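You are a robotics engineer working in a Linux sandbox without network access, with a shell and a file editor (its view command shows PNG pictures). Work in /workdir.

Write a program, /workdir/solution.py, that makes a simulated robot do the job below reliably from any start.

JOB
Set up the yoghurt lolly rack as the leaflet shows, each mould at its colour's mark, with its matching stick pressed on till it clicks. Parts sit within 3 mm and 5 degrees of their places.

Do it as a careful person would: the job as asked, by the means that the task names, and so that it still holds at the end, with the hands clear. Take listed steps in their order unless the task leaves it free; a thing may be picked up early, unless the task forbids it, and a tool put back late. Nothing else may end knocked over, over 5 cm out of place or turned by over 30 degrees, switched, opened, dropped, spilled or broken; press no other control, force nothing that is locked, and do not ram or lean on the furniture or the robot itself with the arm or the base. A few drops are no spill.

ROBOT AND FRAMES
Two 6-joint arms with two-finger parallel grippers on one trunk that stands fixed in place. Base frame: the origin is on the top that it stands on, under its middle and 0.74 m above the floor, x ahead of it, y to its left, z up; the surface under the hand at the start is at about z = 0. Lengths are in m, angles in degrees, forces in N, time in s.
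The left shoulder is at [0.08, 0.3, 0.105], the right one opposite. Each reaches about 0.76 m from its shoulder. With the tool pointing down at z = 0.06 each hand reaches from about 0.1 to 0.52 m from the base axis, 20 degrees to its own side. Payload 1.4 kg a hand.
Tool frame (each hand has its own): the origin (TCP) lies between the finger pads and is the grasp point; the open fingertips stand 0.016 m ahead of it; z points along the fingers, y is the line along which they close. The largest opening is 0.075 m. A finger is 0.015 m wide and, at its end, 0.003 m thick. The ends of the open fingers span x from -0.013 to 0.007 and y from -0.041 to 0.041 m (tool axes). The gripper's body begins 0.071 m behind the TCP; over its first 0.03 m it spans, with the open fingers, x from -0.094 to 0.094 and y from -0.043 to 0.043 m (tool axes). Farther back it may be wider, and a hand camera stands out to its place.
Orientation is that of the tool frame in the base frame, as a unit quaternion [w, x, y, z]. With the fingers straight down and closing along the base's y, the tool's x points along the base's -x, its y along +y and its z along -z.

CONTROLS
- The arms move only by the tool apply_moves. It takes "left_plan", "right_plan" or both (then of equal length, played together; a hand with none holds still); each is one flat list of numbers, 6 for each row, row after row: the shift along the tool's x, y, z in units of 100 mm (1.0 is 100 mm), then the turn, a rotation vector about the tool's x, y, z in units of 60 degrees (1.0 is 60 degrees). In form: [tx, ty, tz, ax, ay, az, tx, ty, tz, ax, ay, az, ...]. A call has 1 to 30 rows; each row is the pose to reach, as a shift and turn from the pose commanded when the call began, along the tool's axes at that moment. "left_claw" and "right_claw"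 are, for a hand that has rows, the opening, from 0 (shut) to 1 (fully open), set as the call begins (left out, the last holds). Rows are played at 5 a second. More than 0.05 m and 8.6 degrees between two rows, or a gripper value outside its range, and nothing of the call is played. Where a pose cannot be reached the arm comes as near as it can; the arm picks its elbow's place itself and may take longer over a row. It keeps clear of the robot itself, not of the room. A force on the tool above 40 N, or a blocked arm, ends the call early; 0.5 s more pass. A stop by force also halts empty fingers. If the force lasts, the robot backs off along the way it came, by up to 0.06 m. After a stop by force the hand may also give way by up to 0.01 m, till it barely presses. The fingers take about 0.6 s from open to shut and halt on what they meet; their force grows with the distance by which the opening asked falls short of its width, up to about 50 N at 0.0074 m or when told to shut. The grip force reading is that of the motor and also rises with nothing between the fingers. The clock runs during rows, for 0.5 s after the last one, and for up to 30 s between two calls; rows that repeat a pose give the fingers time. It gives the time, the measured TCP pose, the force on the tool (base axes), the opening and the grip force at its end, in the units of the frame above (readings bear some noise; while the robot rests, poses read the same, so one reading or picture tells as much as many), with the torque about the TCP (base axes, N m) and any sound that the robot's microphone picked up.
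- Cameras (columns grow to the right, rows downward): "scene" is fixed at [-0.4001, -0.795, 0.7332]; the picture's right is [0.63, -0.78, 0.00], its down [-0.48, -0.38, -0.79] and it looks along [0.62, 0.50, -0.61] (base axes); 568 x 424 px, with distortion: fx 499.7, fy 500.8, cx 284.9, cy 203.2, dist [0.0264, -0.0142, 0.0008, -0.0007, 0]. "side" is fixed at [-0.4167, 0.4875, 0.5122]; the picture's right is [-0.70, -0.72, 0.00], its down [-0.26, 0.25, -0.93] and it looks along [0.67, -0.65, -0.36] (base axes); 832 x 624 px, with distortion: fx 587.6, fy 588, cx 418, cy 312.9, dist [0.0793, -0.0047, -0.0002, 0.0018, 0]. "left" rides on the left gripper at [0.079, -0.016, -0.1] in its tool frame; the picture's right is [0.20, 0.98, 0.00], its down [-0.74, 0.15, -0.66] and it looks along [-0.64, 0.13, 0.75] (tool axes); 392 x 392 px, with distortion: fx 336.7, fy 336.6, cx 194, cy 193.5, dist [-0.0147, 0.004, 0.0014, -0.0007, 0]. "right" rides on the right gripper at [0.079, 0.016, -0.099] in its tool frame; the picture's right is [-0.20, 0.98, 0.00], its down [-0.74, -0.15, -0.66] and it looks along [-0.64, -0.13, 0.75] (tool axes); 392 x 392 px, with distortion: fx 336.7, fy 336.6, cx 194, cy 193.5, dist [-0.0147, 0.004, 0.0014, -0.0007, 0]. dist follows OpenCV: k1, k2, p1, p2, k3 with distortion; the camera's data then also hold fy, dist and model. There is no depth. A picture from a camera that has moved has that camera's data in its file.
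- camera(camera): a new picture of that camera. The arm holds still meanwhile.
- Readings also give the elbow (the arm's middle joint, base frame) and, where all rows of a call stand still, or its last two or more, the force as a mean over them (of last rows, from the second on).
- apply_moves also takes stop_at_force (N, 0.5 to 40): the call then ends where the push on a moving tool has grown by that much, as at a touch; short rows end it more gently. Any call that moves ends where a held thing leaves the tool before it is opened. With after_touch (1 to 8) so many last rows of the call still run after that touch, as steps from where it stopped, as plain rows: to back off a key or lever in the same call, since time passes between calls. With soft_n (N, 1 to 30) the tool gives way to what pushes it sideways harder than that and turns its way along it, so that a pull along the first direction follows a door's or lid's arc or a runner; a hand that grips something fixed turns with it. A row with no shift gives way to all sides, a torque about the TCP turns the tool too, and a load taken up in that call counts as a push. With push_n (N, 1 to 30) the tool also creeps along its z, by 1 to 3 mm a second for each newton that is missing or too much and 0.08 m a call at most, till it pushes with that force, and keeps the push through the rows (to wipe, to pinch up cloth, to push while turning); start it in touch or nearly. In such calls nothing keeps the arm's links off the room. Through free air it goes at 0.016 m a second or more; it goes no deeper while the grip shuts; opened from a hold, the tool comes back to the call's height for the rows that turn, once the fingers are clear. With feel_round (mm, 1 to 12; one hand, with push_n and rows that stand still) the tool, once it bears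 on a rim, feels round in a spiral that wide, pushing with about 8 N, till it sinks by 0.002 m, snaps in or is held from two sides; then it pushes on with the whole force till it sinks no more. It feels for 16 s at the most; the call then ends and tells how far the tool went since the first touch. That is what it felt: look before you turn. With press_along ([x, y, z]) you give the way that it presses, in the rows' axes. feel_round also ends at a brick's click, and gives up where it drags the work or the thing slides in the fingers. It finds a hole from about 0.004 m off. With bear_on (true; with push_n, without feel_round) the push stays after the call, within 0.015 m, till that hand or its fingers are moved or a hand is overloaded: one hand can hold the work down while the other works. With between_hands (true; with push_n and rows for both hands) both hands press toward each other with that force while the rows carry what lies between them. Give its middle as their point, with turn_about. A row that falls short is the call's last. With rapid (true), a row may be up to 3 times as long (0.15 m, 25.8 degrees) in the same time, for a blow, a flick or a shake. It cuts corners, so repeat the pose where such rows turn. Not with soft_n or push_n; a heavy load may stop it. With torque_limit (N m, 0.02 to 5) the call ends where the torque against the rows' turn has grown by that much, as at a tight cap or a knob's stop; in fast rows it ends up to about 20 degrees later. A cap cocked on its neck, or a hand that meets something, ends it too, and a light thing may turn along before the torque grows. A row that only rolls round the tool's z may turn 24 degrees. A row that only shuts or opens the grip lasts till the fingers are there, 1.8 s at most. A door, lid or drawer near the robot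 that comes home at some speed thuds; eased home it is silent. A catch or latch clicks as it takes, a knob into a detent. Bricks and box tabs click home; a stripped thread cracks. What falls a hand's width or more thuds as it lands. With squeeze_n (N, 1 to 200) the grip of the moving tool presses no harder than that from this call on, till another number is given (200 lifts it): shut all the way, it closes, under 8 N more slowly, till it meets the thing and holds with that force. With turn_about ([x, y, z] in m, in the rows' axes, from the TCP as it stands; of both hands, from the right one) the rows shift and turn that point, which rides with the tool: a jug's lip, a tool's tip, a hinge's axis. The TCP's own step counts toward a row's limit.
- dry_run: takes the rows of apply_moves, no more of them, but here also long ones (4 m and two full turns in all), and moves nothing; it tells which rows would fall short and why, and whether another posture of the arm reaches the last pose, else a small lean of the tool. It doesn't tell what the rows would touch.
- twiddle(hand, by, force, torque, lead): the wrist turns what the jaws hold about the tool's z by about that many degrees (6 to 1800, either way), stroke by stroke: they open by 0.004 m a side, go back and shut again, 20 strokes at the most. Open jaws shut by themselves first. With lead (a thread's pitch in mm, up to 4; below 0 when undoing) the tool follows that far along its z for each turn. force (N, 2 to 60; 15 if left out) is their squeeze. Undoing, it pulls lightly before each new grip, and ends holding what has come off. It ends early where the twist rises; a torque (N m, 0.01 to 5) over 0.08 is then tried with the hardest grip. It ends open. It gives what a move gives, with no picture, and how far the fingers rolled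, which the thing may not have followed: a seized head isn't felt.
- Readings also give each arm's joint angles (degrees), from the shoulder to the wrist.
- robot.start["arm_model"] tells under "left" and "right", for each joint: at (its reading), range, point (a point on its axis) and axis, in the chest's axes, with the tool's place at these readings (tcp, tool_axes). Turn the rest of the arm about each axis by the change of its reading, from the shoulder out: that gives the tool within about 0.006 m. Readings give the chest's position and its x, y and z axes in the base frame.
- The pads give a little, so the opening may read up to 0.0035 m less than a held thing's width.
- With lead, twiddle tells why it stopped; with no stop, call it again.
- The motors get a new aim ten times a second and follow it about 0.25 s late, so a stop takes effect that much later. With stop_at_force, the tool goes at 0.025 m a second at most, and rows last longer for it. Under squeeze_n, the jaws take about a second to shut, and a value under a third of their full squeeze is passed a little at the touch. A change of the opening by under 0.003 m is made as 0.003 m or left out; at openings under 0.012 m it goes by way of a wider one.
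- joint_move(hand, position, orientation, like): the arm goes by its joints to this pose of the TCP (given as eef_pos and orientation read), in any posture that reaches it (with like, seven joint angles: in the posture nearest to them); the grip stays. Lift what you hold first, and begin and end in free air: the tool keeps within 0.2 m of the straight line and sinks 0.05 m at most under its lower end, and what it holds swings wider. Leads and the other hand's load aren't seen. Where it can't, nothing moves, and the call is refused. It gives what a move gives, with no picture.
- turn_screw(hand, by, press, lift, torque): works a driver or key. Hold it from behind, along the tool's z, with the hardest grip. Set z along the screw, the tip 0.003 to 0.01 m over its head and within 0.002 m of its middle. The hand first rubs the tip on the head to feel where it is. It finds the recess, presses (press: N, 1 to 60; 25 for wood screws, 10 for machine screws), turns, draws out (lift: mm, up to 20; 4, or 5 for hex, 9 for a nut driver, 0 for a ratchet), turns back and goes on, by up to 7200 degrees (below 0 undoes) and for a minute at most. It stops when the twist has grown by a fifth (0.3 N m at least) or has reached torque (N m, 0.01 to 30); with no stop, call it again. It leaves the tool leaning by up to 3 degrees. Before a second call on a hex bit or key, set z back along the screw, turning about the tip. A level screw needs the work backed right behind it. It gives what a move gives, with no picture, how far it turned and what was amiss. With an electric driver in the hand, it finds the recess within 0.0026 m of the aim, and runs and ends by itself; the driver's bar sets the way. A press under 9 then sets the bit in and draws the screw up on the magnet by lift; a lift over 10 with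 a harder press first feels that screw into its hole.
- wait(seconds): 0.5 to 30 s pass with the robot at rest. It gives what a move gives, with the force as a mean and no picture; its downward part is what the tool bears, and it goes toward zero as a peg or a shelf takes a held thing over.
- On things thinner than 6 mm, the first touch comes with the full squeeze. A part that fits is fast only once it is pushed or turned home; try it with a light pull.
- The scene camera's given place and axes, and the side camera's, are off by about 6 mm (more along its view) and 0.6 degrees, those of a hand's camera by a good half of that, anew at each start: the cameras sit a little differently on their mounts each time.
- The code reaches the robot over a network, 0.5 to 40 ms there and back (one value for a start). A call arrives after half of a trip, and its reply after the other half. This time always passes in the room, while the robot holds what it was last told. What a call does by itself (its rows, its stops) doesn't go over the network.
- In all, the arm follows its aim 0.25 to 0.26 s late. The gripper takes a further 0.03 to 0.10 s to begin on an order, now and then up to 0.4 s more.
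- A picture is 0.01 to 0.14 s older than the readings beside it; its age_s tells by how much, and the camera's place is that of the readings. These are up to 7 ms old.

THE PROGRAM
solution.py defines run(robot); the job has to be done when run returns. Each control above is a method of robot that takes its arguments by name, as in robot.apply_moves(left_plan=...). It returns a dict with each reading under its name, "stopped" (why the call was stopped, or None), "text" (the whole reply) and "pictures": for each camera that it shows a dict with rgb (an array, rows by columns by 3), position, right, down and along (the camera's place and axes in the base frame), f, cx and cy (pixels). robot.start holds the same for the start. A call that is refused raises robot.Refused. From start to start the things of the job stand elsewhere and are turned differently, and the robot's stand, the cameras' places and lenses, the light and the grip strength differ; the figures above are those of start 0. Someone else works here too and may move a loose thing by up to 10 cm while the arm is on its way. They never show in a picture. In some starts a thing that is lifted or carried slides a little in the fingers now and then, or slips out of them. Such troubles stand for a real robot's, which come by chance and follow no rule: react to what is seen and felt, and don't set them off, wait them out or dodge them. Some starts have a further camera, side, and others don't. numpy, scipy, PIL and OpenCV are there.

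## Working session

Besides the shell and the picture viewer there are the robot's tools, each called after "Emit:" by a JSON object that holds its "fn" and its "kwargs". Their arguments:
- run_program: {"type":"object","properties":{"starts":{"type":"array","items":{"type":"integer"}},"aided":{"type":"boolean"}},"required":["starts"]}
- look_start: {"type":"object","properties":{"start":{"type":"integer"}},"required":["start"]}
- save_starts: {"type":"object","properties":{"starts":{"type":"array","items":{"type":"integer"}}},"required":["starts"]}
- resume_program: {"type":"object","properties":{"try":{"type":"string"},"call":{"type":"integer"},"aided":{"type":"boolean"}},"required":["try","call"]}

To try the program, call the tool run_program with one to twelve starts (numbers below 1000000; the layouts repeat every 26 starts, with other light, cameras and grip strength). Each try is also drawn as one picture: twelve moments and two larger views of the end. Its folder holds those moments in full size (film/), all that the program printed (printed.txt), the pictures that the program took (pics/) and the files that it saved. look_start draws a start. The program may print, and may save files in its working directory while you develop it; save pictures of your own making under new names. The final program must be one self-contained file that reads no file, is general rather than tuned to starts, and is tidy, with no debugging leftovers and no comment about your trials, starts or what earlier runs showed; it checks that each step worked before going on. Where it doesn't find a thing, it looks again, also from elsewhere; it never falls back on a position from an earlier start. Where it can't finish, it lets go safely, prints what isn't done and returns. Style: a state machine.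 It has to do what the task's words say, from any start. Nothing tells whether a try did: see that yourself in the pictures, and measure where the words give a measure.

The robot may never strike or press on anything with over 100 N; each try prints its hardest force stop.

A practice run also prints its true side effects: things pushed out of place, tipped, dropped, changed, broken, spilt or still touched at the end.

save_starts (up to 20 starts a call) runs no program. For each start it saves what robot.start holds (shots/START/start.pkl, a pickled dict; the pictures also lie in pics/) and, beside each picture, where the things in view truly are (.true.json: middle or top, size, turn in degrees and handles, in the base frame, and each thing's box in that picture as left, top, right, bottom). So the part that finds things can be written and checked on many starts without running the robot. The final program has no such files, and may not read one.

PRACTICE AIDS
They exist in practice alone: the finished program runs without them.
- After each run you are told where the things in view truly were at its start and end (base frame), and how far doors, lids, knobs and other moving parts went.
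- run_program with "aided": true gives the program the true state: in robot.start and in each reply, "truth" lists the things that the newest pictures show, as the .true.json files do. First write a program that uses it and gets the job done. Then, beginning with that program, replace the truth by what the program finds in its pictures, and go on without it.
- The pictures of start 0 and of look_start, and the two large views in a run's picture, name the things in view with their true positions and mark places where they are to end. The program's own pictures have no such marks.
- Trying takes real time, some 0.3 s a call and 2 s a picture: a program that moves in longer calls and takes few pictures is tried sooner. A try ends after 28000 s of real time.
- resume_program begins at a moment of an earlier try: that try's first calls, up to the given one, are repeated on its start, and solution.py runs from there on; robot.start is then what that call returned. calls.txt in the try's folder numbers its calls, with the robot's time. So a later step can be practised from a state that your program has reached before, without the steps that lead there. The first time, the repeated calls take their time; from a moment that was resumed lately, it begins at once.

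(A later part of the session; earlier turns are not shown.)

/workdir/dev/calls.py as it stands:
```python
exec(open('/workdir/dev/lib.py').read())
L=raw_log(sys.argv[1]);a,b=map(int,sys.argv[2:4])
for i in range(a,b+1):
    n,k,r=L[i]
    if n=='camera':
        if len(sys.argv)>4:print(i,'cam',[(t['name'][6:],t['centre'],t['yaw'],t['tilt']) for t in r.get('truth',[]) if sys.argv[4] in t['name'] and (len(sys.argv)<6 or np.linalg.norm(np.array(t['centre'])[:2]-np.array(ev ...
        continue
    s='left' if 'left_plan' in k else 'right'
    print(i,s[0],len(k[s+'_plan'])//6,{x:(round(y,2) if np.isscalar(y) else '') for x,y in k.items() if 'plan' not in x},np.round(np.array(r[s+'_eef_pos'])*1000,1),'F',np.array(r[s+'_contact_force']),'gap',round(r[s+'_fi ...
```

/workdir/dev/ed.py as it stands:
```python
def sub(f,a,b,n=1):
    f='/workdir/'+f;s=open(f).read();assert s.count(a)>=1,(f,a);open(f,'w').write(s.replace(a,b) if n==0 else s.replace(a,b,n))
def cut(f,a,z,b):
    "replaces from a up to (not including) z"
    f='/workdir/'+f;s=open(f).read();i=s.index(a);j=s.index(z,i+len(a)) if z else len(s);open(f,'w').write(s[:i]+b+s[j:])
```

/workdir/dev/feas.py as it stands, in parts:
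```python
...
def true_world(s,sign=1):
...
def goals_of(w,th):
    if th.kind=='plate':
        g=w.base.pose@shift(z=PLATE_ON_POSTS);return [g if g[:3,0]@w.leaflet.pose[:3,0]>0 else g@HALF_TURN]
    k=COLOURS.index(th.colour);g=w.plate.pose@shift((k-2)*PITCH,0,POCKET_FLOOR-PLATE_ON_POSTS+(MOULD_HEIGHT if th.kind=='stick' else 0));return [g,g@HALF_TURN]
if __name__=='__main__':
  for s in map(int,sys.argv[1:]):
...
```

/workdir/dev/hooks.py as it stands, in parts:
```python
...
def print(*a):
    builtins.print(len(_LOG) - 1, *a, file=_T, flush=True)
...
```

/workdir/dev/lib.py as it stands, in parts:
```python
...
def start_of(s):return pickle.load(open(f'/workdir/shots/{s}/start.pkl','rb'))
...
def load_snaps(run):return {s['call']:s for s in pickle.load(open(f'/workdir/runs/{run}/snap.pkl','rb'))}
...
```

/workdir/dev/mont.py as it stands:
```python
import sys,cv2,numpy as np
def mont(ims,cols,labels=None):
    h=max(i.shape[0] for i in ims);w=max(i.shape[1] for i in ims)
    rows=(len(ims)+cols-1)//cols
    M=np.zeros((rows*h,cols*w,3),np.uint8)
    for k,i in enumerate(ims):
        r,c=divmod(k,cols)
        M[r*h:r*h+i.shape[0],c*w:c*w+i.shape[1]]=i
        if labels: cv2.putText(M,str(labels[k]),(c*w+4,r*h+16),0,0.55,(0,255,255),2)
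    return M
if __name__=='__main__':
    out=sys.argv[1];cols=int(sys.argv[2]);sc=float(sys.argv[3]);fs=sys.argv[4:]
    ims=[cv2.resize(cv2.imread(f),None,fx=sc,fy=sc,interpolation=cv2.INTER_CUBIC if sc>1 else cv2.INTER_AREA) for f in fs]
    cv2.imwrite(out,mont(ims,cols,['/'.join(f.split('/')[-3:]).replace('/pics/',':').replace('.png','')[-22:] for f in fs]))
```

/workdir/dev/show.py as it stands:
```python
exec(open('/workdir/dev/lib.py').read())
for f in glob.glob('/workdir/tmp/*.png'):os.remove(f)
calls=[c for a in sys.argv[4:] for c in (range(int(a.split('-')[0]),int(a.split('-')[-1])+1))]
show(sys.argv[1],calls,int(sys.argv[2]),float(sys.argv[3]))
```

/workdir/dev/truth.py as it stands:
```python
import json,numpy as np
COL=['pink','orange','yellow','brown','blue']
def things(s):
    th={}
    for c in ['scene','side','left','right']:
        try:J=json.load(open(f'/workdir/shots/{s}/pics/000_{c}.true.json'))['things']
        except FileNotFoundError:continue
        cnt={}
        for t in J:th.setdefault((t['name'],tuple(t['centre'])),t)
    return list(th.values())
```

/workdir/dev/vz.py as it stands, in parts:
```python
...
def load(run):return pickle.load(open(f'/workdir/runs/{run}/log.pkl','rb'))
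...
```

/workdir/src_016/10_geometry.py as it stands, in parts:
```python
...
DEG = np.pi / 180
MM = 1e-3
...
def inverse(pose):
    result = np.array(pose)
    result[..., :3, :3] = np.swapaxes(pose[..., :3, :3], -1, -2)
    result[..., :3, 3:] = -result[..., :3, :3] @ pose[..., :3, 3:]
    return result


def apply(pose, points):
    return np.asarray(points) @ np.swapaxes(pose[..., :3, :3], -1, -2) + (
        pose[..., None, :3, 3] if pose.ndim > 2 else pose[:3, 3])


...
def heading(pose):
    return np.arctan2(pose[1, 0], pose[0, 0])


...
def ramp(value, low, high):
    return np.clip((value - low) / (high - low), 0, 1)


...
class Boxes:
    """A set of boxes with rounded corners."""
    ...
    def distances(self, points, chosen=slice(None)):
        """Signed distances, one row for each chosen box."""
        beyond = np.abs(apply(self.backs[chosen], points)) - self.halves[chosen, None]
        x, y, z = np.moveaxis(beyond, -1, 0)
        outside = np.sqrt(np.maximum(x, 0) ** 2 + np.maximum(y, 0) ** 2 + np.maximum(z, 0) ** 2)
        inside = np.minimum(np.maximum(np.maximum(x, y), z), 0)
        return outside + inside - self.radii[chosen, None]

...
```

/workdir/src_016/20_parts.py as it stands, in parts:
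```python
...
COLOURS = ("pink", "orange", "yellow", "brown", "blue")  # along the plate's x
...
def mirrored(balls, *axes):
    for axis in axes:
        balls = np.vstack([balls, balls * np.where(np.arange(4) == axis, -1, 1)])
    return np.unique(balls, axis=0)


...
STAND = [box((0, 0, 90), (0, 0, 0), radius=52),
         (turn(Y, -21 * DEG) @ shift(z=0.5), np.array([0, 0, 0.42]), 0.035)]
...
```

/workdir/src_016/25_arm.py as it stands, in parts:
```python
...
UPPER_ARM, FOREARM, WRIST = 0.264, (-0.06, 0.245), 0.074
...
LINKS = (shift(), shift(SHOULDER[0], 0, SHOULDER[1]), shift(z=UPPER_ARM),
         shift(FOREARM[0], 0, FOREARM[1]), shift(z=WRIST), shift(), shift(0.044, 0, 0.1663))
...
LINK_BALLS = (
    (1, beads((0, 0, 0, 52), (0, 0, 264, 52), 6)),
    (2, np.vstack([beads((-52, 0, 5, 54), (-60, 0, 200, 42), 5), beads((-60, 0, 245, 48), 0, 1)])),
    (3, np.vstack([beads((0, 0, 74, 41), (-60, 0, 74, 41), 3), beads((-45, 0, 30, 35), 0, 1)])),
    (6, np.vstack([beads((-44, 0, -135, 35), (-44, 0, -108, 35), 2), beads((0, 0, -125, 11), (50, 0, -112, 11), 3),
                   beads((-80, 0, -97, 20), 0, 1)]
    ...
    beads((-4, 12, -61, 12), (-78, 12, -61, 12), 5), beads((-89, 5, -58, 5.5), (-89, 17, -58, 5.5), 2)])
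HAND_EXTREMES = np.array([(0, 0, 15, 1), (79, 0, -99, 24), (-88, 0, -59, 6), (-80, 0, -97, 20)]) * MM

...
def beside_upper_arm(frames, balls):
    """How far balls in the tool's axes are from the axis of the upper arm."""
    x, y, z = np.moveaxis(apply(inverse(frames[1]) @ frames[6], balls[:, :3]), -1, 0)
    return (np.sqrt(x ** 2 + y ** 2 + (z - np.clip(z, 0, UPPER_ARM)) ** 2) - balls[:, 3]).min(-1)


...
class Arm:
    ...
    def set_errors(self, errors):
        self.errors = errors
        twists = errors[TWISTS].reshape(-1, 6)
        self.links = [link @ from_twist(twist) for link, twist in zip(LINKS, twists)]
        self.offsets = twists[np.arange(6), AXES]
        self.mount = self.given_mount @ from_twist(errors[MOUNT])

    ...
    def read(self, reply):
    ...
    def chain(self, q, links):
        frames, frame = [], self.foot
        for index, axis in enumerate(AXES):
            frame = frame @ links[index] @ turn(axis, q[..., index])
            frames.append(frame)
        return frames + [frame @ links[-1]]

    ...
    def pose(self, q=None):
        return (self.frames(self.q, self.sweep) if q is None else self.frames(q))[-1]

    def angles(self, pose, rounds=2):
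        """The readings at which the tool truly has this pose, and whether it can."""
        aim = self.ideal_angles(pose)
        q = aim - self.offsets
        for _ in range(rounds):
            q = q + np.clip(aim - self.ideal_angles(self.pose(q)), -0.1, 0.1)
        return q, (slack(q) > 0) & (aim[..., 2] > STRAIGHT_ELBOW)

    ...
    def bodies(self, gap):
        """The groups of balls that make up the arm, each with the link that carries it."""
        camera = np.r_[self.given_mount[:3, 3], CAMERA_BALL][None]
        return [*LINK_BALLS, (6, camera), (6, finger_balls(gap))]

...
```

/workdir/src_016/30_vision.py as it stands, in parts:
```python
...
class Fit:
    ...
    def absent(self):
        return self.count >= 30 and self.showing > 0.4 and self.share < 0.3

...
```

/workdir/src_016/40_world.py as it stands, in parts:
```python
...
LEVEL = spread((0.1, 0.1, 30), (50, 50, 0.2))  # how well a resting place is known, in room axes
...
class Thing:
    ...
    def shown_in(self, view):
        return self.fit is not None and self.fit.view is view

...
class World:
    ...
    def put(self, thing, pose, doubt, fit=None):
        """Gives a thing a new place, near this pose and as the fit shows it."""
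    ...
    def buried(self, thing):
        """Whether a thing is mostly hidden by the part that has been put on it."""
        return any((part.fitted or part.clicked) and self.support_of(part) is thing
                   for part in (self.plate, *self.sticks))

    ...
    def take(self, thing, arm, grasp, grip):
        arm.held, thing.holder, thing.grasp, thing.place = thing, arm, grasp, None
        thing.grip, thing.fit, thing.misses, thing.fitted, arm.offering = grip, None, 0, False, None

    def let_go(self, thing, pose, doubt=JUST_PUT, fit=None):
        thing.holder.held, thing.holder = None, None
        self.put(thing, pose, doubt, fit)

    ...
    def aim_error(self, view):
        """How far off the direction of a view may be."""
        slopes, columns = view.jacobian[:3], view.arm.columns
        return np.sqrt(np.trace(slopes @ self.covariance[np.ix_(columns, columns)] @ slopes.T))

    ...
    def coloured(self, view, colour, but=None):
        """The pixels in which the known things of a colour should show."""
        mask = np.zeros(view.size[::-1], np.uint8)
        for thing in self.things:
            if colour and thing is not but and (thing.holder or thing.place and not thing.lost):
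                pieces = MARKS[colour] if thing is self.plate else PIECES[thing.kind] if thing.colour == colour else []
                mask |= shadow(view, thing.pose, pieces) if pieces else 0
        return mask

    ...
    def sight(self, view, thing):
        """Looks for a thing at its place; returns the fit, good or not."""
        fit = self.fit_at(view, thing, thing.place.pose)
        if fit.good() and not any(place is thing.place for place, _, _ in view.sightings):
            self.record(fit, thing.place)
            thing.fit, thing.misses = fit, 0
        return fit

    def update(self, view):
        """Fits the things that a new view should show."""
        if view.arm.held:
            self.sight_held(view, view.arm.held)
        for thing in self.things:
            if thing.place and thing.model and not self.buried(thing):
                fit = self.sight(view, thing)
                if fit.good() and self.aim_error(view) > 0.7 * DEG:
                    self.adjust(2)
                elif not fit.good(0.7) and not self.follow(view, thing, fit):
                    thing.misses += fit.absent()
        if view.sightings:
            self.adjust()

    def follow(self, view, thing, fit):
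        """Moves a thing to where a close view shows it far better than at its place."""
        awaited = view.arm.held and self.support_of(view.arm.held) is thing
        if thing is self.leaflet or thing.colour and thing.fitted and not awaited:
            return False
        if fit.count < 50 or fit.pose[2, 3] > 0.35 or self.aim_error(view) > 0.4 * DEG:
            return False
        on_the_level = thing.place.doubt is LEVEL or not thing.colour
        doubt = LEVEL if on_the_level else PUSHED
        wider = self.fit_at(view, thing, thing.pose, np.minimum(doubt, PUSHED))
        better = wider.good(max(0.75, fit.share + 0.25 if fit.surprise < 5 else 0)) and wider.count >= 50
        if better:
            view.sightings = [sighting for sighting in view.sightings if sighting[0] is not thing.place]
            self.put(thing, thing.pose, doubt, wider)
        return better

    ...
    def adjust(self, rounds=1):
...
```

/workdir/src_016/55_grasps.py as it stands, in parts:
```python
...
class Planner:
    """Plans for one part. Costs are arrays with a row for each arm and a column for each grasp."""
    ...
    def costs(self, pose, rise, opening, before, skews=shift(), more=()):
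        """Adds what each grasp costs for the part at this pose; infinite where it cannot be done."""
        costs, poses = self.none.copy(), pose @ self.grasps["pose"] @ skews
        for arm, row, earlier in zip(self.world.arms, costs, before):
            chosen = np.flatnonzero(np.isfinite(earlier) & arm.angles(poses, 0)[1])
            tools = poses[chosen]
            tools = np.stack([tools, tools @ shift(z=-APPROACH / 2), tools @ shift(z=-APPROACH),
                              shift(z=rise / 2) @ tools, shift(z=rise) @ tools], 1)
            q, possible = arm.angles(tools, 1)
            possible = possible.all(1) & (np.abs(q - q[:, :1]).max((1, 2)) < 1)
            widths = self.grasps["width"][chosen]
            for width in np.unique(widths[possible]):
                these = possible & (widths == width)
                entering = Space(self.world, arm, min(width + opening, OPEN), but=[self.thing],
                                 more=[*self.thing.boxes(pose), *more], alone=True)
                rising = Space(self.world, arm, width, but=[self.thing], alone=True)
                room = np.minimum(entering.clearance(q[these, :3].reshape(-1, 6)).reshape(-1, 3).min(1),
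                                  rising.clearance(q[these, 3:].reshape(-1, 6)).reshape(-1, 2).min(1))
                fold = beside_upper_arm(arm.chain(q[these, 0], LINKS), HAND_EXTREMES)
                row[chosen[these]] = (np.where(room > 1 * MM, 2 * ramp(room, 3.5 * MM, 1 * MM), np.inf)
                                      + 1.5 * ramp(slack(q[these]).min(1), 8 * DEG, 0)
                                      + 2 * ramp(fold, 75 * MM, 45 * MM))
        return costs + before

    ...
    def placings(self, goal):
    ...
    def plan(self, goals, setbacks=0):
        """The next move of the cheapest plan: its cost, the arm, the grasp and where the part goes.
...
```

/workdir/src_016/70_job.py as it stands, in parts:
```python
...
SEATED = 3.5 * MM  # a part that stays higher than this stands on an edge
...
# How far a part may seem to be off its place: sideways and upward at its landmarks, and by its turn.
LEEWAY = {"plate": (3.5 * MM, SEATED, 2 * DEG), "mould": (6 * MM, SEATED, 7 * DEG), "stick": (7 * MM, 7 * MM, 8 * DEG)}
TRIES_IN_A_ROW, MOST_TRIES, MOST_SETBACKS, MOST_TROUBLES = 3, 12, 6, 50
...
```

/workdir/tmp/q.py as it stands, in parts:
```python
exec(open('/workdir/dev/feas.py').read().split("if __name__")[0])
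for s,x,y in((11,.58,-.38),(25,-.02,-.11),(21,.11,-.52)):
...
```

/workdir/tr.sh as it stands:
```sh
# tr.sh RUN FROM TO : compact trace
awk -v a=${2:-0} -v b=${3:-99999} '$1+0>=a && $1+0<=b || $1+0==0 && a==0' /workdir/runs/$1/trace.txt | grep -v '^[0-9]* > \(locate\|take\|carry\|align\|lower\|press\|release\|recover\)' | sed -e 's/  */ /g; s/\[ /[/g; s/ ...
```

```bash
cd /workdir && cat dev/x_dry.py; cat build.py; tail -5 runs/015_start0/printed.txt; grep -n "def run" -A25 runs/015_start0/solution.py | tail -60
```

```text
def run(robot):
    import pickle
    world = World(robot.start); arm = world.arms[1]; out = []
    def rows(poses):
        return [float(n) for p in poses for r in [to_twist(inverse(arm.reading) @ p)] for n in np.r_[r[3:] * 10, r[:3] / (60 * DEG)]]
    for z in (0.02, 0.08, 0.115):
        for roll in (0, 45, 90):
            for lean in (-24, -12, 0, 12):
                base = lambda r: arm.foot @ shift(r, 0, z) @ turn(Y, np.pi - lean * DEG) @ turn(Z, roll * DEG)
                radii = np.r_[0.3, 0.25, np.arange(0.2, 0.055, -0.01)]
                poses = [base(r) for r in radii]
                try: r = robot.dry_run(right_plan=rows(poses))
                except robot.Refused as e: r = {'text': 'REFUSED ' + str(e)}
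                out.append((z, roll, lean, radii, poses, {k: v for k, v in r.items() if k != 'pictures'}))
    pickle.dump(out, open('dry.pkl', 'wb'))
import glob,sys
parts=sorted(glob.glob('/workdir/src/*.py'))+sys.argv[1:]
open('/workdir/solution.py','w').write(''.join(open(p).read() for p in parts))
(0, 1, 0) 0.9767973517590292 [ -10.49193502  -56.79175503  156.48175763  -84.5441616    28.27089938
 -102.88861293]
(0, 0, -1) -0.08821988861038738 [-18.8319636  -56.65602053 152.08979152 -85.80028885  19.52500793
 -10.74095481]
1969:    def run(self):
1970-        state, troubles = self.survey, 0
1971-        while state:
1972-            try:
1973-                state = state()
1974-            except (Trouble, self.robot.Refused) as trouble:
1975-                print(f"{state.__name__}: {trouble}")
1976-                troubles += 1
1977-                if troubles > MOST_TROUBLES:
1978-                    self.tries, self.setbacks = dict.fromkeys(self.parts, MOST_TRIES), MOST_SETBACKS
1979-                state = self.recover if troubles < MOST_TROUBLES + 6 else self.report
1980-
1981-    # Where the parts are.
1982-
1983-    def in_place(self, thing, distance=3 * MM):
1984-        limits = distance, (1 if thing.kind == "plate" else 5) * DEG
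1985-        return not thing.missing and np.all(np.less(difference(self.world.nearest_goal(thing), thing.pose), limits))
1986-
1987-    def caught(self):
1988-        """Whether the part in work is a stick that stands deep in its mould."""
1989-        if self.thing.kind != "stick" or not self.world.support_of(self.thing).fitted:
1990-            return False
1991-        offset = to_twist(inverse(self.world.nearest_goal(self.thing)) @ self.thing.pose)
1992-        return np.all(np.abs(offset) < spread(14, (10, 10, CATCHING / MM)))
1993-
1994-    def urgency(self, thing):
--
2328:def run(robot):
2329-    Job(robot).run()
2330-
2331-
2332:def run(robot):
2333-    import pickle
2334-    world = World(robot.start); d = Driver(robot, world); left, right = world.arms; out = []; shots = []
2335-    for arm in world.arms: d.follow(arm, [arm.q, HOME])
2336-    cam = robot.start['pictures']['side']; C = np.array(cam['position'])
2337-    rng = np.random.default_rng(0)
2338-    q = rng.uniform(LOWER_LIMITS, UPPER_LIMITS, (400000, 6)); q[:, 0] = rng.uniform(-.5, 1.2, len(q)); q[:, 1] = rng.uniform(-1, .3, len(q))
2339-    P = left.ideal_pose(q); mid = apply(P, np.array([(-.04, 0, -.07)]))[:, 0]; ray = unit(mid - C)
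2340-    ok = (ray @ cam['along'] > .9) & (P[:, 2, 3] > .25) & (mid[:, 2] > .3) & (np.linalg.norm(mid[:, :2], axis=1) > .27) & (mid[:, 0] < .25) & (P[:, 0, 3] < .3)
2341-    q, P, mid, ray = q[ok], P[ok], mid[ok], ray[ok]
2342-    ok = Space(world, left, OPEN, alone=True); ok.fenced = False; ok = ok.clearance(q) > .025
2343-    q, P, mid, ray = q[ok], P[ok], mid[ok], ray[ok]
2344-    for axis in ((0, 1, 0), (0, 0, -1)):
2345-        score = np.abs((P[:, :3, :3] @ axis * ray).sum(1)) if axis[1] else (P[:, :3, :3] @ axis * ray).sum(1)
2346-        k = (score - .1 * np.linalg.norm(mid - C, axis=1)).argmax(); print(axis, score[k], q[k] / DEG)
2347-        d.follow(left, [left.q, np.r_[q[k][0], HOME[1:]], q[k]])
2348-        for gap in (75, 55, 35, 15, 0):
2349-            d.grip(left, gap * MM); shots.append((left.q, left.gap, robot.camera(camera='side')['pictures']['side']))
2350-        d.follow(left, [left.q, np.r_[left.q[0], HOME[1:]]])
2351-    pickle.dump(shots, open('shots.pkl', 'wb'))
2352-    d.follow(left, [left.q, np.r_[1.2, HOME[1:]]]); d.grip(right, .02)
2353-    arm = right
2354-    def rows(poses):
2355-        return [float(n) for p in poses for r in [to_twist(inverse(arm.reading) @ p)] for n in np.r_[r[3:] * 10, r[:3] / (60 * DEG)]]
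2356-    q = rng.uniform(LOWER_LIMITS, UPPER_LIMITS, (400000, 6)); q[:, 0] = rng.uniform(-2.2, 2.2, len(q))
2357-    P = arm.ideal_pose(q); F = arm.chain(q, LINKS); sp = Space(world, arm, .02, alone=True); sp.fenced = False
```

```bash
cd /workdir && cat > dev/selfc5.py <<'E'
exec(open('/workdir/dev/lib.py').read())
good,bad,G=pickle.load(open('/workdir/tmp/selfc.pkl','rb'));good=np.array(good);bad=np.array(bad)
w=World(start_of(0));a=w.arms[1];a.set_errors(np.zeros(55))
def feats(q,gap=.02):
    F=a.chain(q,LINKS);out={};hb=LINK_BALLS[3][1]
    groups={'upperarm':(1,LINK_BALLS[0][1][2:]),'fore':LINK_BALLS[1],'wrist':LINK_BALLS[2],'motor':(6,hb[:2]),'stalk':(6,hb[2:5]),'gmotor':(6,hb[5:6]),'rail':(6,hb[6:]),'cam':a.bodies(gap)[-2],'fing':a.bodies(gap)[-1]}
    for n,(link,b) in groups.items():
        P=apply(F[link],b[:,:3]);x,y,z=np.moveaxis(apply(inverse(F[1]),P),-1,0)
        if link>2:
            out[n+'-upper']=(np.sqrt(x*x+y*y+(z-np.clip(z,0,UPPER_ARM))**2)-b[:,3]).min(1)
            out[n+'-shoulder']=(np.sqrt(x*x+y*y+z*z)-b[:,3]).min(1)
            x,y,z=np.moveaxis(apply(inverse(a.foot),P),-1,0);out[n+'-foot']=(np.sqrt(x*x+y*y+(z-np.clip(z,0,.07))**2)-b[:,3]).min(1)
        for k,nm in((0,'polebase'),(1,'pole')):out[n+'-'+nm]=(Boxes(STAND[k:k+1]).distances(P.reshape(-1,3)).reshape(len(q),-1)-b[:,3]).min(1)
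    return out
real=np.array([[80,-16,140,78,4,-68],[95,-3,137,80,11,-49],[-140,-11,145,69,-31,62],[-82,-48,157,21,-23,-20],[-87,-53,155,30,-26,-23],[-106,-30,143,67,-30,-78],[-128,-18,144,76,-45,-106],[60,-17,140,76,-4,-78],[-11,-33,137,51,-8,-10],[-14,-35,137,50,-12,-11]])*DEG
Gd=feats(good);B=feats(np.vstack([bad,real]));left=np.ones(len(bad)+len(real),bool);lost=np.zeros(len(good),bool)
print({k:round(1000*v.min()) for k,v in Gd.items() if v.min()<.09})
T={}
for it in range(14):
    best=(0,)
    for k in B:
        for t in np.unique(B[k][left]):
            c=(B[k][left]<=t).sum();l=((Gd[k]<=t)&~lost).sum();s=c/(l+15)
            if s>best[0]:best=(s,k,t,c,l)
    if len(best)<2:break
    _,k,t,c,l=best;left&=B[k]>t;lost|=Gd[k]<=t;T[k]=t;print(k,round(t*1000),c,l,left.sum(),left[-len(real):].astype(int))
for i in range(len(real)):print((real[i]/DEG).round(),sorted((round((B[k][len(bad)+i]-Gd[k].min())*1000),k,round(B[k][len(bad)+i]*1000)) for k in B)[:3])
E
python dev/selfc5.py
```

```text
{'upperarm-polebase': -1, 'upperarm-pole': -7, 'fore-polebase': 40, 'fore-pole': 0, 'wrist-upper': 32, 'wrist-shoulder': 32, 'wrist-foot': 62, 'wrist-polebase': 23, 'wrist-pole': -2, 'motor-upper': 41, 'motor-shoulder': 41, 'motor-foot': 68, 'motor-polebase': 35, 'motor-pole': 22, 'stalk-upper': 47, 'stalk-shoulder': 50, 'stalk-foot': 69, 'stalk-polebase': 26, 'stalk-pole': 26, 'gmotor-upper': 53, 'gmotor-shoulder': 53, 'gmotor-foot': 78, 'gmotor-polebase': 18, 'gmotor-pole': 25, 'rail-upper': 36, 'rail-shoulder': 36, 'rail-foot': 54, 'rail-polebase': 0, 'rail-pole': -3, 'cam-upper': 24, 'cam-shoulder': 38, 'cam-foot': 59, 'cam-polebase': -18, 'cam-pole': -8, 'fing-upper': 49, 'fing-shoulder': 49, 'fing-foot': 49, 'fing-polebase': -3, 'fing-pole': 5}
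fing-shoulder 49 35 0 203 [1 1 1 1 1 1 1 1 1 1]
cam-upper 28 29 2 174 [1 1 1 1 1 1 1 1 1 1]
cam-shoulder 39 17 1 157 [1 1 1 1 1 1 1 1 1 1]
fing-polebase 1 20 4 137 [1 1 1 1 1 1 1 1 1 1]
fing-pole 5 14 1 123 [1 1 1 1 1 1 1 1 1 1]
motor-pole 34 9 5 114 [1 1 1 1 1 1 1 1 1 1]
motor-upper 39 6 0 108 [1 1 1 1 1 1 1 1 1 1]
cam-pole 12 13 19 95 [1 1 1 1 1 1 1 1 1 1]
cam-shoulder 49 23 50 72 [1 1 1 1 1 1 1 1 0 0]
rail-shoulder 38 6 2 66 [1 1 1 1 1 1 1 1 0 0]
fing-pole 17 12 22 54 [1 1 1 1 1 1 1 1 0 0]
cam-foot 67 5 5 49 [1 1 1 1 0 1 1 1 0 0]
wrist-pole 8 5 6 44 [1 1 1 1 0 1 1 1 0 0]
fing-foot 81 11 37 33 [0 0 1 1 0 1 1 0 0 0]
[ 80. -16. 140.  78.   4. -68.] [(13, 'fing-shoulder', 62), (13, 'fing-upper', 62), (22, 'rail-upper', 58)]
[ 95.  -3. 137.  80.  11. -49.] [(13, 'wrist-polebase', 36), (17, 'fing-shoulder', 66), (17, 'fing-upper', 66)]
[-140.  -11.  145.   69.  -31.   62.] [(31, 'rail-shoulder', 67), (31, 'rail-upper', 67), (35, 'fing-shoulder', 85)]
[-82. -48. 157.  21. -23. -20.] [(25, 'cam-foot', 84), (32, 'cam-shoulder', 70), (42, 'stalk-shoulder', 92)]
[-87. -53. 155.  30. -26. -23.] [(9, 'cam-foot', 67), (12, 'cam-shoulder', 50), (26, 'cam-upper', 50)]
[-106.  -30.  143.   67.  -30.  -78.] [(28, 'rail-shoulder', 64), (28, 'rail-upper', 64), (29, 'fing-shoulder', 78)]
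[-128.  -18.  144.   76.  -45. -106.] [(21, 'rail-shoulder', 57), (21, 'rail-upper', 57), (26, 'fing-shoulder', 75)]
[ 60. -17. 140.  76.  -4. -78.] [(17, 'fing-shoulder', 67), (17, 'fing-upper', 67), (25, 'rail-upper', 61)]
[-11. -33. 137.  51.  -8. -10.] [(6, 'cam-shoulder', 44), (19, 'cam-upper', 44), (23, 'cam-foot', 82)]
[-14. -35. 137.  50. -12. -11.] [(8, 'cam-shoulder', 46), (22, 'cam-upper', 46), (25, 'cam-foot', 84)]
```

```bash
cd /workdir && cat dev/snap.py; python dev/show.py 016_start15 3 1.2 519-530; python - <<'E'
exec(open('/workdir/dev/lib.py').read())
S=load_snaps('016_start15')
for c in sorted(S):
    if c in(60,189,230,313,406,445,483,519,521,523,525,527,529,533,556,582,609,636):
        s=S[c];T=s['things'];print(c,'plate',(T['plate']['pose'][:3,3]*1000).round(1),round(heading(T['plate']['pose'])/DEG,1),*[f"{k[:2]}{(inverse(T['plate']['pose'])@T[k+' stick']['pose'])[:3,3].__mul__(1000).round(0)}" for k in COLOURS if abs(T[k+' stick']['pose'][2,3]-.09)<.02])
E
```

```text
_SNAP = []; _FITS = []
_follow = World.follow
def _f(w, view, thing, fit):
    old = thing.pose; r = _follow(w, view, thing, fit)
    if r: print('followed', thing.name, (to_twist(inverse(old) @ thing.pose) / spread(1, 1)).round(1), round(fit.share, 2), round(thing.fit.share, 2))
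    return r
World.follow = _f
_accept = Finder.accept
def _a(s, guesses):
    old = {t: t.place for t in s.world.things}; r = _accept(s, guesses)
    for t in s.world.things:
        if t.place is not old[t]: print('found', t.name, t.pose[:3, 3].round(3), 'up %.2f' % t.pose[2, 2], old[t] and 'moved %.0f' % (1000 * difference(t.pose, old[t].pose)[0]))
    return r
Finder.accept = _a
def _note(name):
    f = getattr(World, name)
    def g(w, view, thing):
        fit = f(w, view, thing)
        if fit.count >= 16: _FITS.append(dict(name=thing.name, count=fit.count, share=fit.share, showing=fit.showing, surprise=fit.surprise, good=thing.shown_in(view), pixels=fit.pixels.astype(np.float16), pose=fit.pose, view=id(view)))
        return fit
    setattr(World, name, g)
_note('sight'); _note('sight_held')
_update = World.update
def _u(w, view):
    _FITS.clear(); _update(w, view)
    _SNAP.append(dict(call=_now(), side=view.arm.side, gap=view.gap, errors=[a.errors for a in w.arms], q=[a.q for a in w.arms], camera=view.pose, fits=list(_FITS),
        things={t.name: dict(pose=t.pose, held=bool(t.holder), lost=t.lost, fitted=t.fitted, grip=t.grip) for t in w.things if t.place or t.holder}))
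World.update = _u
60 plate [154.  -55.   49.5] -89.8
189 plate [154.2 -55.2  50.1] -89.6
230 plate [153.5 -55.7  50.2] -89.7
313 plate [153.6 -55.9  50.2] -89.7 ye[-0.  0. 45.]
406 plate [153.5 -55.8  50.3] -89.7 ye[ 1.  0. 43.] bl[129.   1.  44.]
445 plate [153.6 -55.5  50.3] -89.7 pi[-126.    1.   44.] ye[ 1.  0. 43.] bl[129.   1.  45.]
483 plate [153.6 -55.4  50.3] -89.7 pi[-125.    1.   44.] or[-63.   0.  45.] ye[ 1.  0. 44.] bl[129.   1.  45.]
519 plate [153.7 -55.5  50.3] -89.7 pi[-125.    1.   44.] or[-63.   0.  45.] ye[ 1. -0. 44.] br[63.  0. 43.] bl[129.   0.  45.]
521 plate [153.7 -55.4  50.3] -89.7 pi[-125.    1.   44.] or[-63.   0.  45.] ye[ 1. -0. 44.] br[64.  0. 43.] bl[130.   0.  45.]
523 plate [153.7 -55.6  50.3] -89.7 pi[-126.    1.   44.] or[-64.   0.  44.] ye[ 1. -0. 44.] br[63.  0. 43.] bl[129.   1.  45.]
527 plate [144.5 -56.3  50.4] -89.5 pi[-126.    4.   44.] or[-64.   9.  45.] ye[ 1.  8. 45.] br[63.  8. 45.] bl[128.   8.  44.]
533 plate [145.5 -55.7  50.4] -88.5 pi[-126.    5.   44.] or[-64.   9.  45.] ye[ 1.  7. 45.] br[63.  6. 43.] bl[128.   5.  43.]
556 plate [146.  -55.9  50.4] -88.6 pi[-126.    4.   44.] or[-64.   8.  45.] ye[ 1.  6. 44.] br[63.  3. 43.] bl[127.   4.  43.]
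582 plate [143.7 -55.7  50.4] -88.9 pi[-127.   10.   44.] or[-65.  -3.  51.] ye[ 1.  8. 44.] br[64.  7. 42.] bl[128.   7.  43.]
609 plate [143.7 -55.7  50.4] -88.9 pi[-127.   10.   44.] or[-63.   1.  51.] ye[ 1.  8. 44.] br[64.  7. 42.] bl[128.   7.  43.]
636 plate [143.  -55.8  50.3] -89.3 pi[-127.   10.   44.] or[-64.   2.  50.] ye[-0. -3. 52.] br[64.  8. 42.] bl[128.   9.  43.]
```

View /workdir/tmp/a.png

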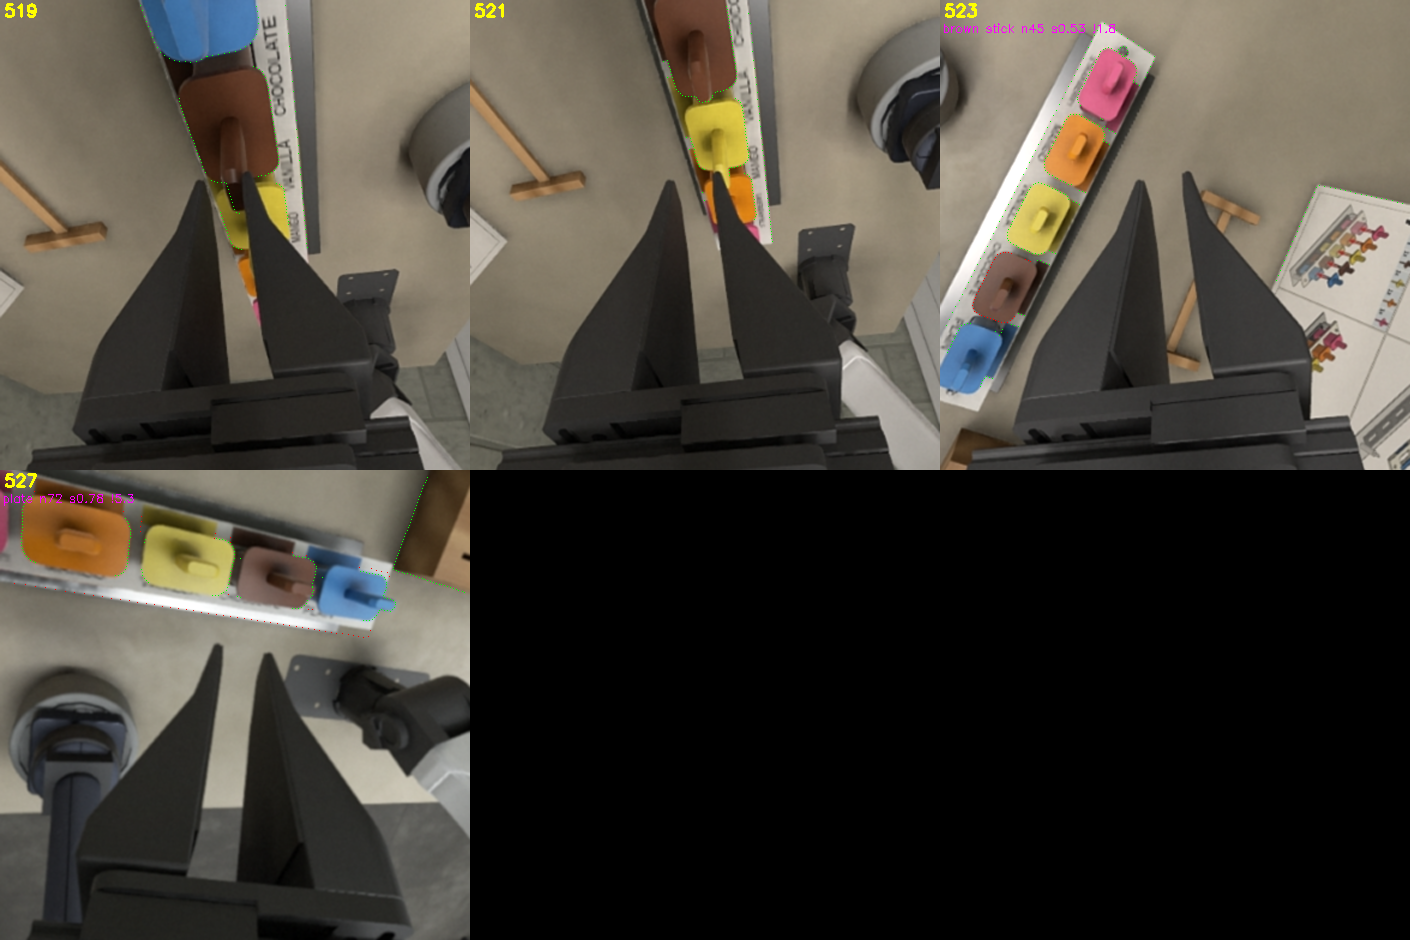

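```bash
cd /workdir && sh tr.sh 016_start9 153 250 | head -32;  python dev/calls.py 016_start9 172 190 mould '(0.286,0.167)'; sh tr.sh 016_start2 206 265 | head -22; python dev/calls.py 016_start2 226 240 mould '(0.289,-0.371)'
```

```text
153 yellowM rests [-0.3 -0.5 0.1 0.2 -0.9 -1.2] False True False
153 plan 0.6 left [0 0 83.] [0 0 -1.] 27 skew 0 [0.28 0.17 0.01]
153 > reach brownM l
161 brownM taken [0.1 0 0.1 -0.4 -0.8 0.] gap 26.0 True
164 first look [-0.2 -0.7 0.4 -1.4 0.1 0.6] (np.int64(136), np.float64(0.85))
164 plan 0.5 left [-2 0 84.] [0 0 -1.] 27 skew 0 [0.28 0.17 0.01]
181 brownM down [-0.6 -1.5 -0.1 1 -1.5 5.7]
181 > ease brownM l
189 brownM down [2.3 -0.4 -0.2 -0.7 0.7 5.7]
189 > ease brownM l
197 brownM down [-2.4 0.1 -0.3 -2.8 -1.4 5.5]
197 > ease brownM l
205 brownM down [-0.3 3.6 0.5 -5.7 -1.2 6.1]
205 > ease brownM l
213 brownM down [-0.5 -5.7 0.8 4.1 -1.9 5.]
213 > ease brownM l
218 brownM rests [1.3 -2.9 1.5 -0.5 2.6 3.8] False False False
218 plan 0.7 left [-1 0 83.] [0.1 0 -1.] 27 skew 0 [0.28 0.17 0.01]
218 > reach brownM l
227 brownM taken [0.1 -0.2 0.5 1.2 0.5 1.4] gap 26.2 True
230 first look [-0.1 0.6 0.3 -0.1 0 -0.3] (np.int64(124), np.float64(0.67))
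230 plan 0.5 left [-2 0 84.] [0.1 0 -1.] 27 skew 0 [0.28 0.17 0.01]
244 brownM down [0 -0.3 0.4 1.3 1.4 2.8]
249 brownM rests [-0.3 0 -0.4 -0.7 -0.1 -2.1] False True False
249 plan 0.7 left [-1 0 83.] [0.1 0 -1.] 27 skew 0 [0.28 0.11 0.01]
249 > reach blueM l
172 l 2 {} [286.4 158.9 148.2] F [-1.6  0.1 -0.3] gap 26.0  
173 l 2 {} [286.4 158.9 148.2] F [-1.   0.8 -0.7] gap 26.0  
174 l 7 {'stop_at_force': 10} [286.4 156.5 100.9] F [-0.3 -0.1 -0.3] gap 25.8  
175 cam [('mould', [0.286, 0.167, 0.066], 91.0, 1)]
176 l 2 {} [286.9 156.3  96.3] F [ 0.6 -1.3  0.3] gap 25.8  
177 l 2 {} [286.2 156.5  97.6] F [-0.5 -0.3 -0.6] gap 25.8  
178 l 2 {} [286.2 156.5  97.6] F [0.2 0.1 0.1] gap 25.8  
179 l 2 {} [287.1 156.2  96.1] F [-1.2  0.5 -1.2] gap 25.8  
180 l 5 {'stop_at_force': 10} [286.4 158.6  90.4] F [-0.2  0.7  0.2] gap 25.8 stopped in row 5  
181 cam [('mould', [0.285, 0.166, 0.056], 92.0, 4)]
182 l 2 {} [287.5 157.3  97.2] F [ 0.1  0.6 -0.3] gap 25.8  
183 cam [('mould', [0.287, 0.165, 0.062], 92.0, 4)]
184 l 2 {} [284.7 156.7  98.3] F [ 0.6 -0.9  0.4] gap 25.8  
185 l 2 {} [285.1 156.8  97.2] F [-0.5 -1.   0.7] gap 25.8  
186 l 2 {} [285.  155.9  97.2] F [-0.8  0.1  0.2] gap 25.8  
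187 l 2 {} [285.9 156.3  98.1] F [-1.3  2.   0.1] gap 25.8  
188 l 5 {'stop_at_force': 10} [284.8 158.1  90.8] F [-0.3  0.7 -0.7] gap 25.8 stopped in row 5  
189 cam [('mould', [0.286, 0.166, 0.056], 91.0, 5)]
190 l 2 {} [286.  157.6  97. ] F [-1.3 -0.5 -0.5] gap 25.8  
206 brownM rests [0.3 0.1 -1.3 -0.5 -0.5 0.] False True False
206 plan 0.9 right [3 0 82.] [-0.4 0 -0.9] 27 skew 0 [0.29 -0.37 0.01]
206 > reach blueM r
216 blueM taken [0 -0.2 0.4 -0.2 -0.6 0.4] gap 26.0 True
219 first look [0.4 0.6 0.4 0.4 0.2 -0.1] (np.int64(102), np.float64(0.91))
219 plan 0.6 right [3 0 83.] [-0.4 0 -0.9] 27 skew 0 [0.29 -0.37 0.01]
235 blueM down [-0.5 -0.2 -0.4 -2.5 -0.2 4.2]
235 > ease blueM r
243 blueM down [2.1 -0.8 0.3 -4.4 1.5 6.4]
243 > ease blueM r
251 blueM down [-2.4 2.7 0.1 -8.3 -1.1 7.4]
251 > ease blueM r
259 blueM down [-0.2 3.8 -0.1 -4 0.2 1.5]
264 blueM rests [1.3 -0.6 0.2 0.2 1.2 0.1] False True False
264 plan 3.4 right [0 5 31.] [0 -0.9 -0.5] 21 skew 0 [0.28 -0.18 0.09]
264 > reach orangeS r
226 r 2 {} [ 286.1 -370.1  144.6] F [ 0.1 -0.2 -0.3] gap 26.0  
227 r 2 {} [ 286.1 -370.1  145.1] F [-0.4 -0.9  0.1] gap 26.0  
228 r 7 {'stop_at_force': 10} [ 285.5 -370.9   98.7] F [ 0.9 -0.2  0.3] gap 26.0  
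229 cam [('mould', [0.287, -0.372, 0.061], 91.0, 1)]
230 r 2 {} [ 285.8 -370.7   98.1] F [ 0.9  0.3 -0.1] gap 26.0  
231 r 2 {} [ 286.  -369.8   98.4] F [-1.2  0.6  0. ] gap 26.0  
232 r 2 {} [ 287.6 -369.7   97.4] F [-1.7 -0.5 -1. ] gap 26.0  
233 r 2 {} [ 286.6 -370.2   97. ] F [0.9 0.4 0.5] gap 26.0  
234 r 5 {'stop_at_force': 10} [ 286.4 -373.5   88.6] F [-0.6  0.7  4.7] gap 26.0  
235 cam [('mould', [0.289, -0.373, 0.051], 91.0, 4)]
236 r 2 {} [ 286.1 -372.7   92.7] F [-1.  -0.3  0.1] gap 26.0  
237 cam [('mould', [0.289, -0.371, 0.055], 91.0, 4)]
238 r 3 {} [ 288.4 -369.6   96.6] F [-0.7 -1.1 -0.4] gap 26.0  
239 r 2 {} [ 288.3 -369.6   96.6] F [-0.9 -1.  -0.7] gap 26.0  
240 r 2 {} [ 288.1 -369.9   97.1] F [-0.8 -0.9  0. ] gap 26.0  
```

```bash
cd /workdir && python - <<'E'
exec(open('/workdir/dev/ed.py').read())
sub('src/25_arm.py','''HAND_EXTREMES = np.array([(0, 0, 15, 1), (79, 0, -99, 24), (-88, 0, -59, 6), (-80, 0, -97, 20)]) * MM''',
'''HAND_EXTREMES = mirrored(np.array([(0, 0, 15, 1), (79, 0, -99, 14), (-89, 20, -58, 6), (-80, 0, -97, 20),
                                   (-85, 41, -78, 11), (-5, 41, -78, 11)]) * MM, Y)''')
sub('src/55_grasps.py','''                fold = beside_upper_arm(arm.chain(q[these, 0], LINKS), HAND_EXTREMES)
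''','''                fold = beside_upper_arm(arm.chain(q[these], LINKS), HAND_EXTREMES).min(1)
''')
sub('src/55_grasps.py','2 * ramp(fold, 75 * MM, 45 * MM))','6 * ramp(fold, 76 * MM, 52 * MM))')
sub('src/70_job.py','''"mould": (6 * MM, SEATED, 7 * DEG), "stick": (7 * MM, 7 * MM, 8 * DEG)}''','''"mould": (10 * MM, SEATED, 7 * DEG), "stick": (12 * MM, 7 * MM, 8 * DEG)}''')
cut('src/40_world.py','''        for thing in self.things:
            if thing.place and thing.model and not self.buried(thing):''','''        if view.sightings:
            self.adjust()

    def follow''','''        fits = {}
        for thing in self.things:
            if thing.place and thing.model and not self.buried(thing):
                fits[thing] = self.sight(view, thing)
                if fits[thing].good() and self.aim_error(view) > 0.7 * DEG:
                    self.adjust(2)
        for thing, fit in fits.items():
            if not fit.good(0.7) and not self.follow(view, thing, fit):
                thing.misses += fit.absent()
''')
sub('src/40_world.py','''        if thing is self.leaflet or thing.colour and thing.fitted and not awaited:
            return False
''','''        if thing is self.leaflet or thing.colour and thing.fitted and not awaited:
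            return False
        if thing is self.plate and any(part.fitted and part.shown_in(view) for part in self.moulds + self.sticks):
            return False
''')
E
cat dev/ed.py; sed -n '/def update/,/def follow/p' src/40_world.py
cat > dev/h1.py <<'E'
exec(open('/workdir/dev/feas.py').read().split("if __name__")[0])
def ready(s,sign=1):
    w=true_world(s,sign)
    for th in [w.plate]+w.moulds:w.put(th,goals_of(w,th)[0],LEVEL);th.fitted=True
    return w
def desc(g):return (g['pose'][:3,3]*1000).round(),g['pose'][:3,2].round(1),'x',g['pose'][:3,0].round(1),round(g['width']*1000)
if __name__=='__main__':
    w=ready(8);th=min(w.sticks,key=lambda t:t.pose[1,3]);G=goals_of(w,th);print(th.pose[:3,3],G[0][:3,3])
    P=Planner(w,th);F=np.min([P.placings(g) for g in G],0);print('finals',(F+P.fees).min(1),np.isfinite(F).sum(1))
    cost,arm,g,to=P.plan(G);pose=th.pose@g['pose']
    for k in range(3):
        print(cost,arm.side,desc(g),to is None or to[:3,3])
        w.take(th,arm,g,inverse(g['pose']));arm.q=arm.angles(pose)[0];arm.gap=g['width']
        cost,taker,g,to=Planner(w,th).plan(G)
        if not np.isfinite(cost):print('none');break
        w.let_go(th,to)
        if taker is arm:break
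        arm=taker;pose=to@g['pose']
E
python dev/h1.py
```

```text
def sub(f,a,b,n=1):
    f='/workdir/'+f;s=open(f).read();assert s.count(a)>=1,(f,a);open(f,'w').write(s.replace(a,b) if n==0 else s.replace(a,b,n))
def cut(f,a,z,b):
    "replaces from a up to (not including) z"
    f='/workdir/'+f;s=open(f).read();i=s.index(a);j=s.index(z,i+len(a)) if z else len(s);open(f,'w').write(s[:i]+b+s[j:])
    def update(self, view):
        """Fits the things that a new view should show."""
        if view.arm.held:
            self.sight_held(view, view.arm.held)
        fits = {}
        for thing in self.things:
            if thing.place and thing.model and not self.buried(thing):
                fits[thing] = self.sight(view, thing)
                if fits[thing].good() and self.aim_error(view) > 0.7 * DEG:
                    self.adjust(2)
        for thing, fit in fits.items():
            if not fit.good(0.7) and not self.follow(view, thing, fit):
                thing.misses += fit.absent()
        if view.sightings:
            self.adjust()

    def follow(self, view, thing, fit):
[ 0.127 -0.672  0.017] [ 0.22  -0.319  0.091]
finals [  inf 1.354] [ 0 24]
7.354005604893231 right (array([ 0.,  2., 26.]), array([-0. , -0.7, -0.7]), 'x', array([-0. , -0.7,  0.7]), 21) True
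7.554005604893232 left (array([ -3.,   0., -31.]), array([ 0.9, -0. , -0.4]), 'x', array([ 0.4, -0. ,  0.9]), 3) [ 0.321 -0.056  0.234]
none
```

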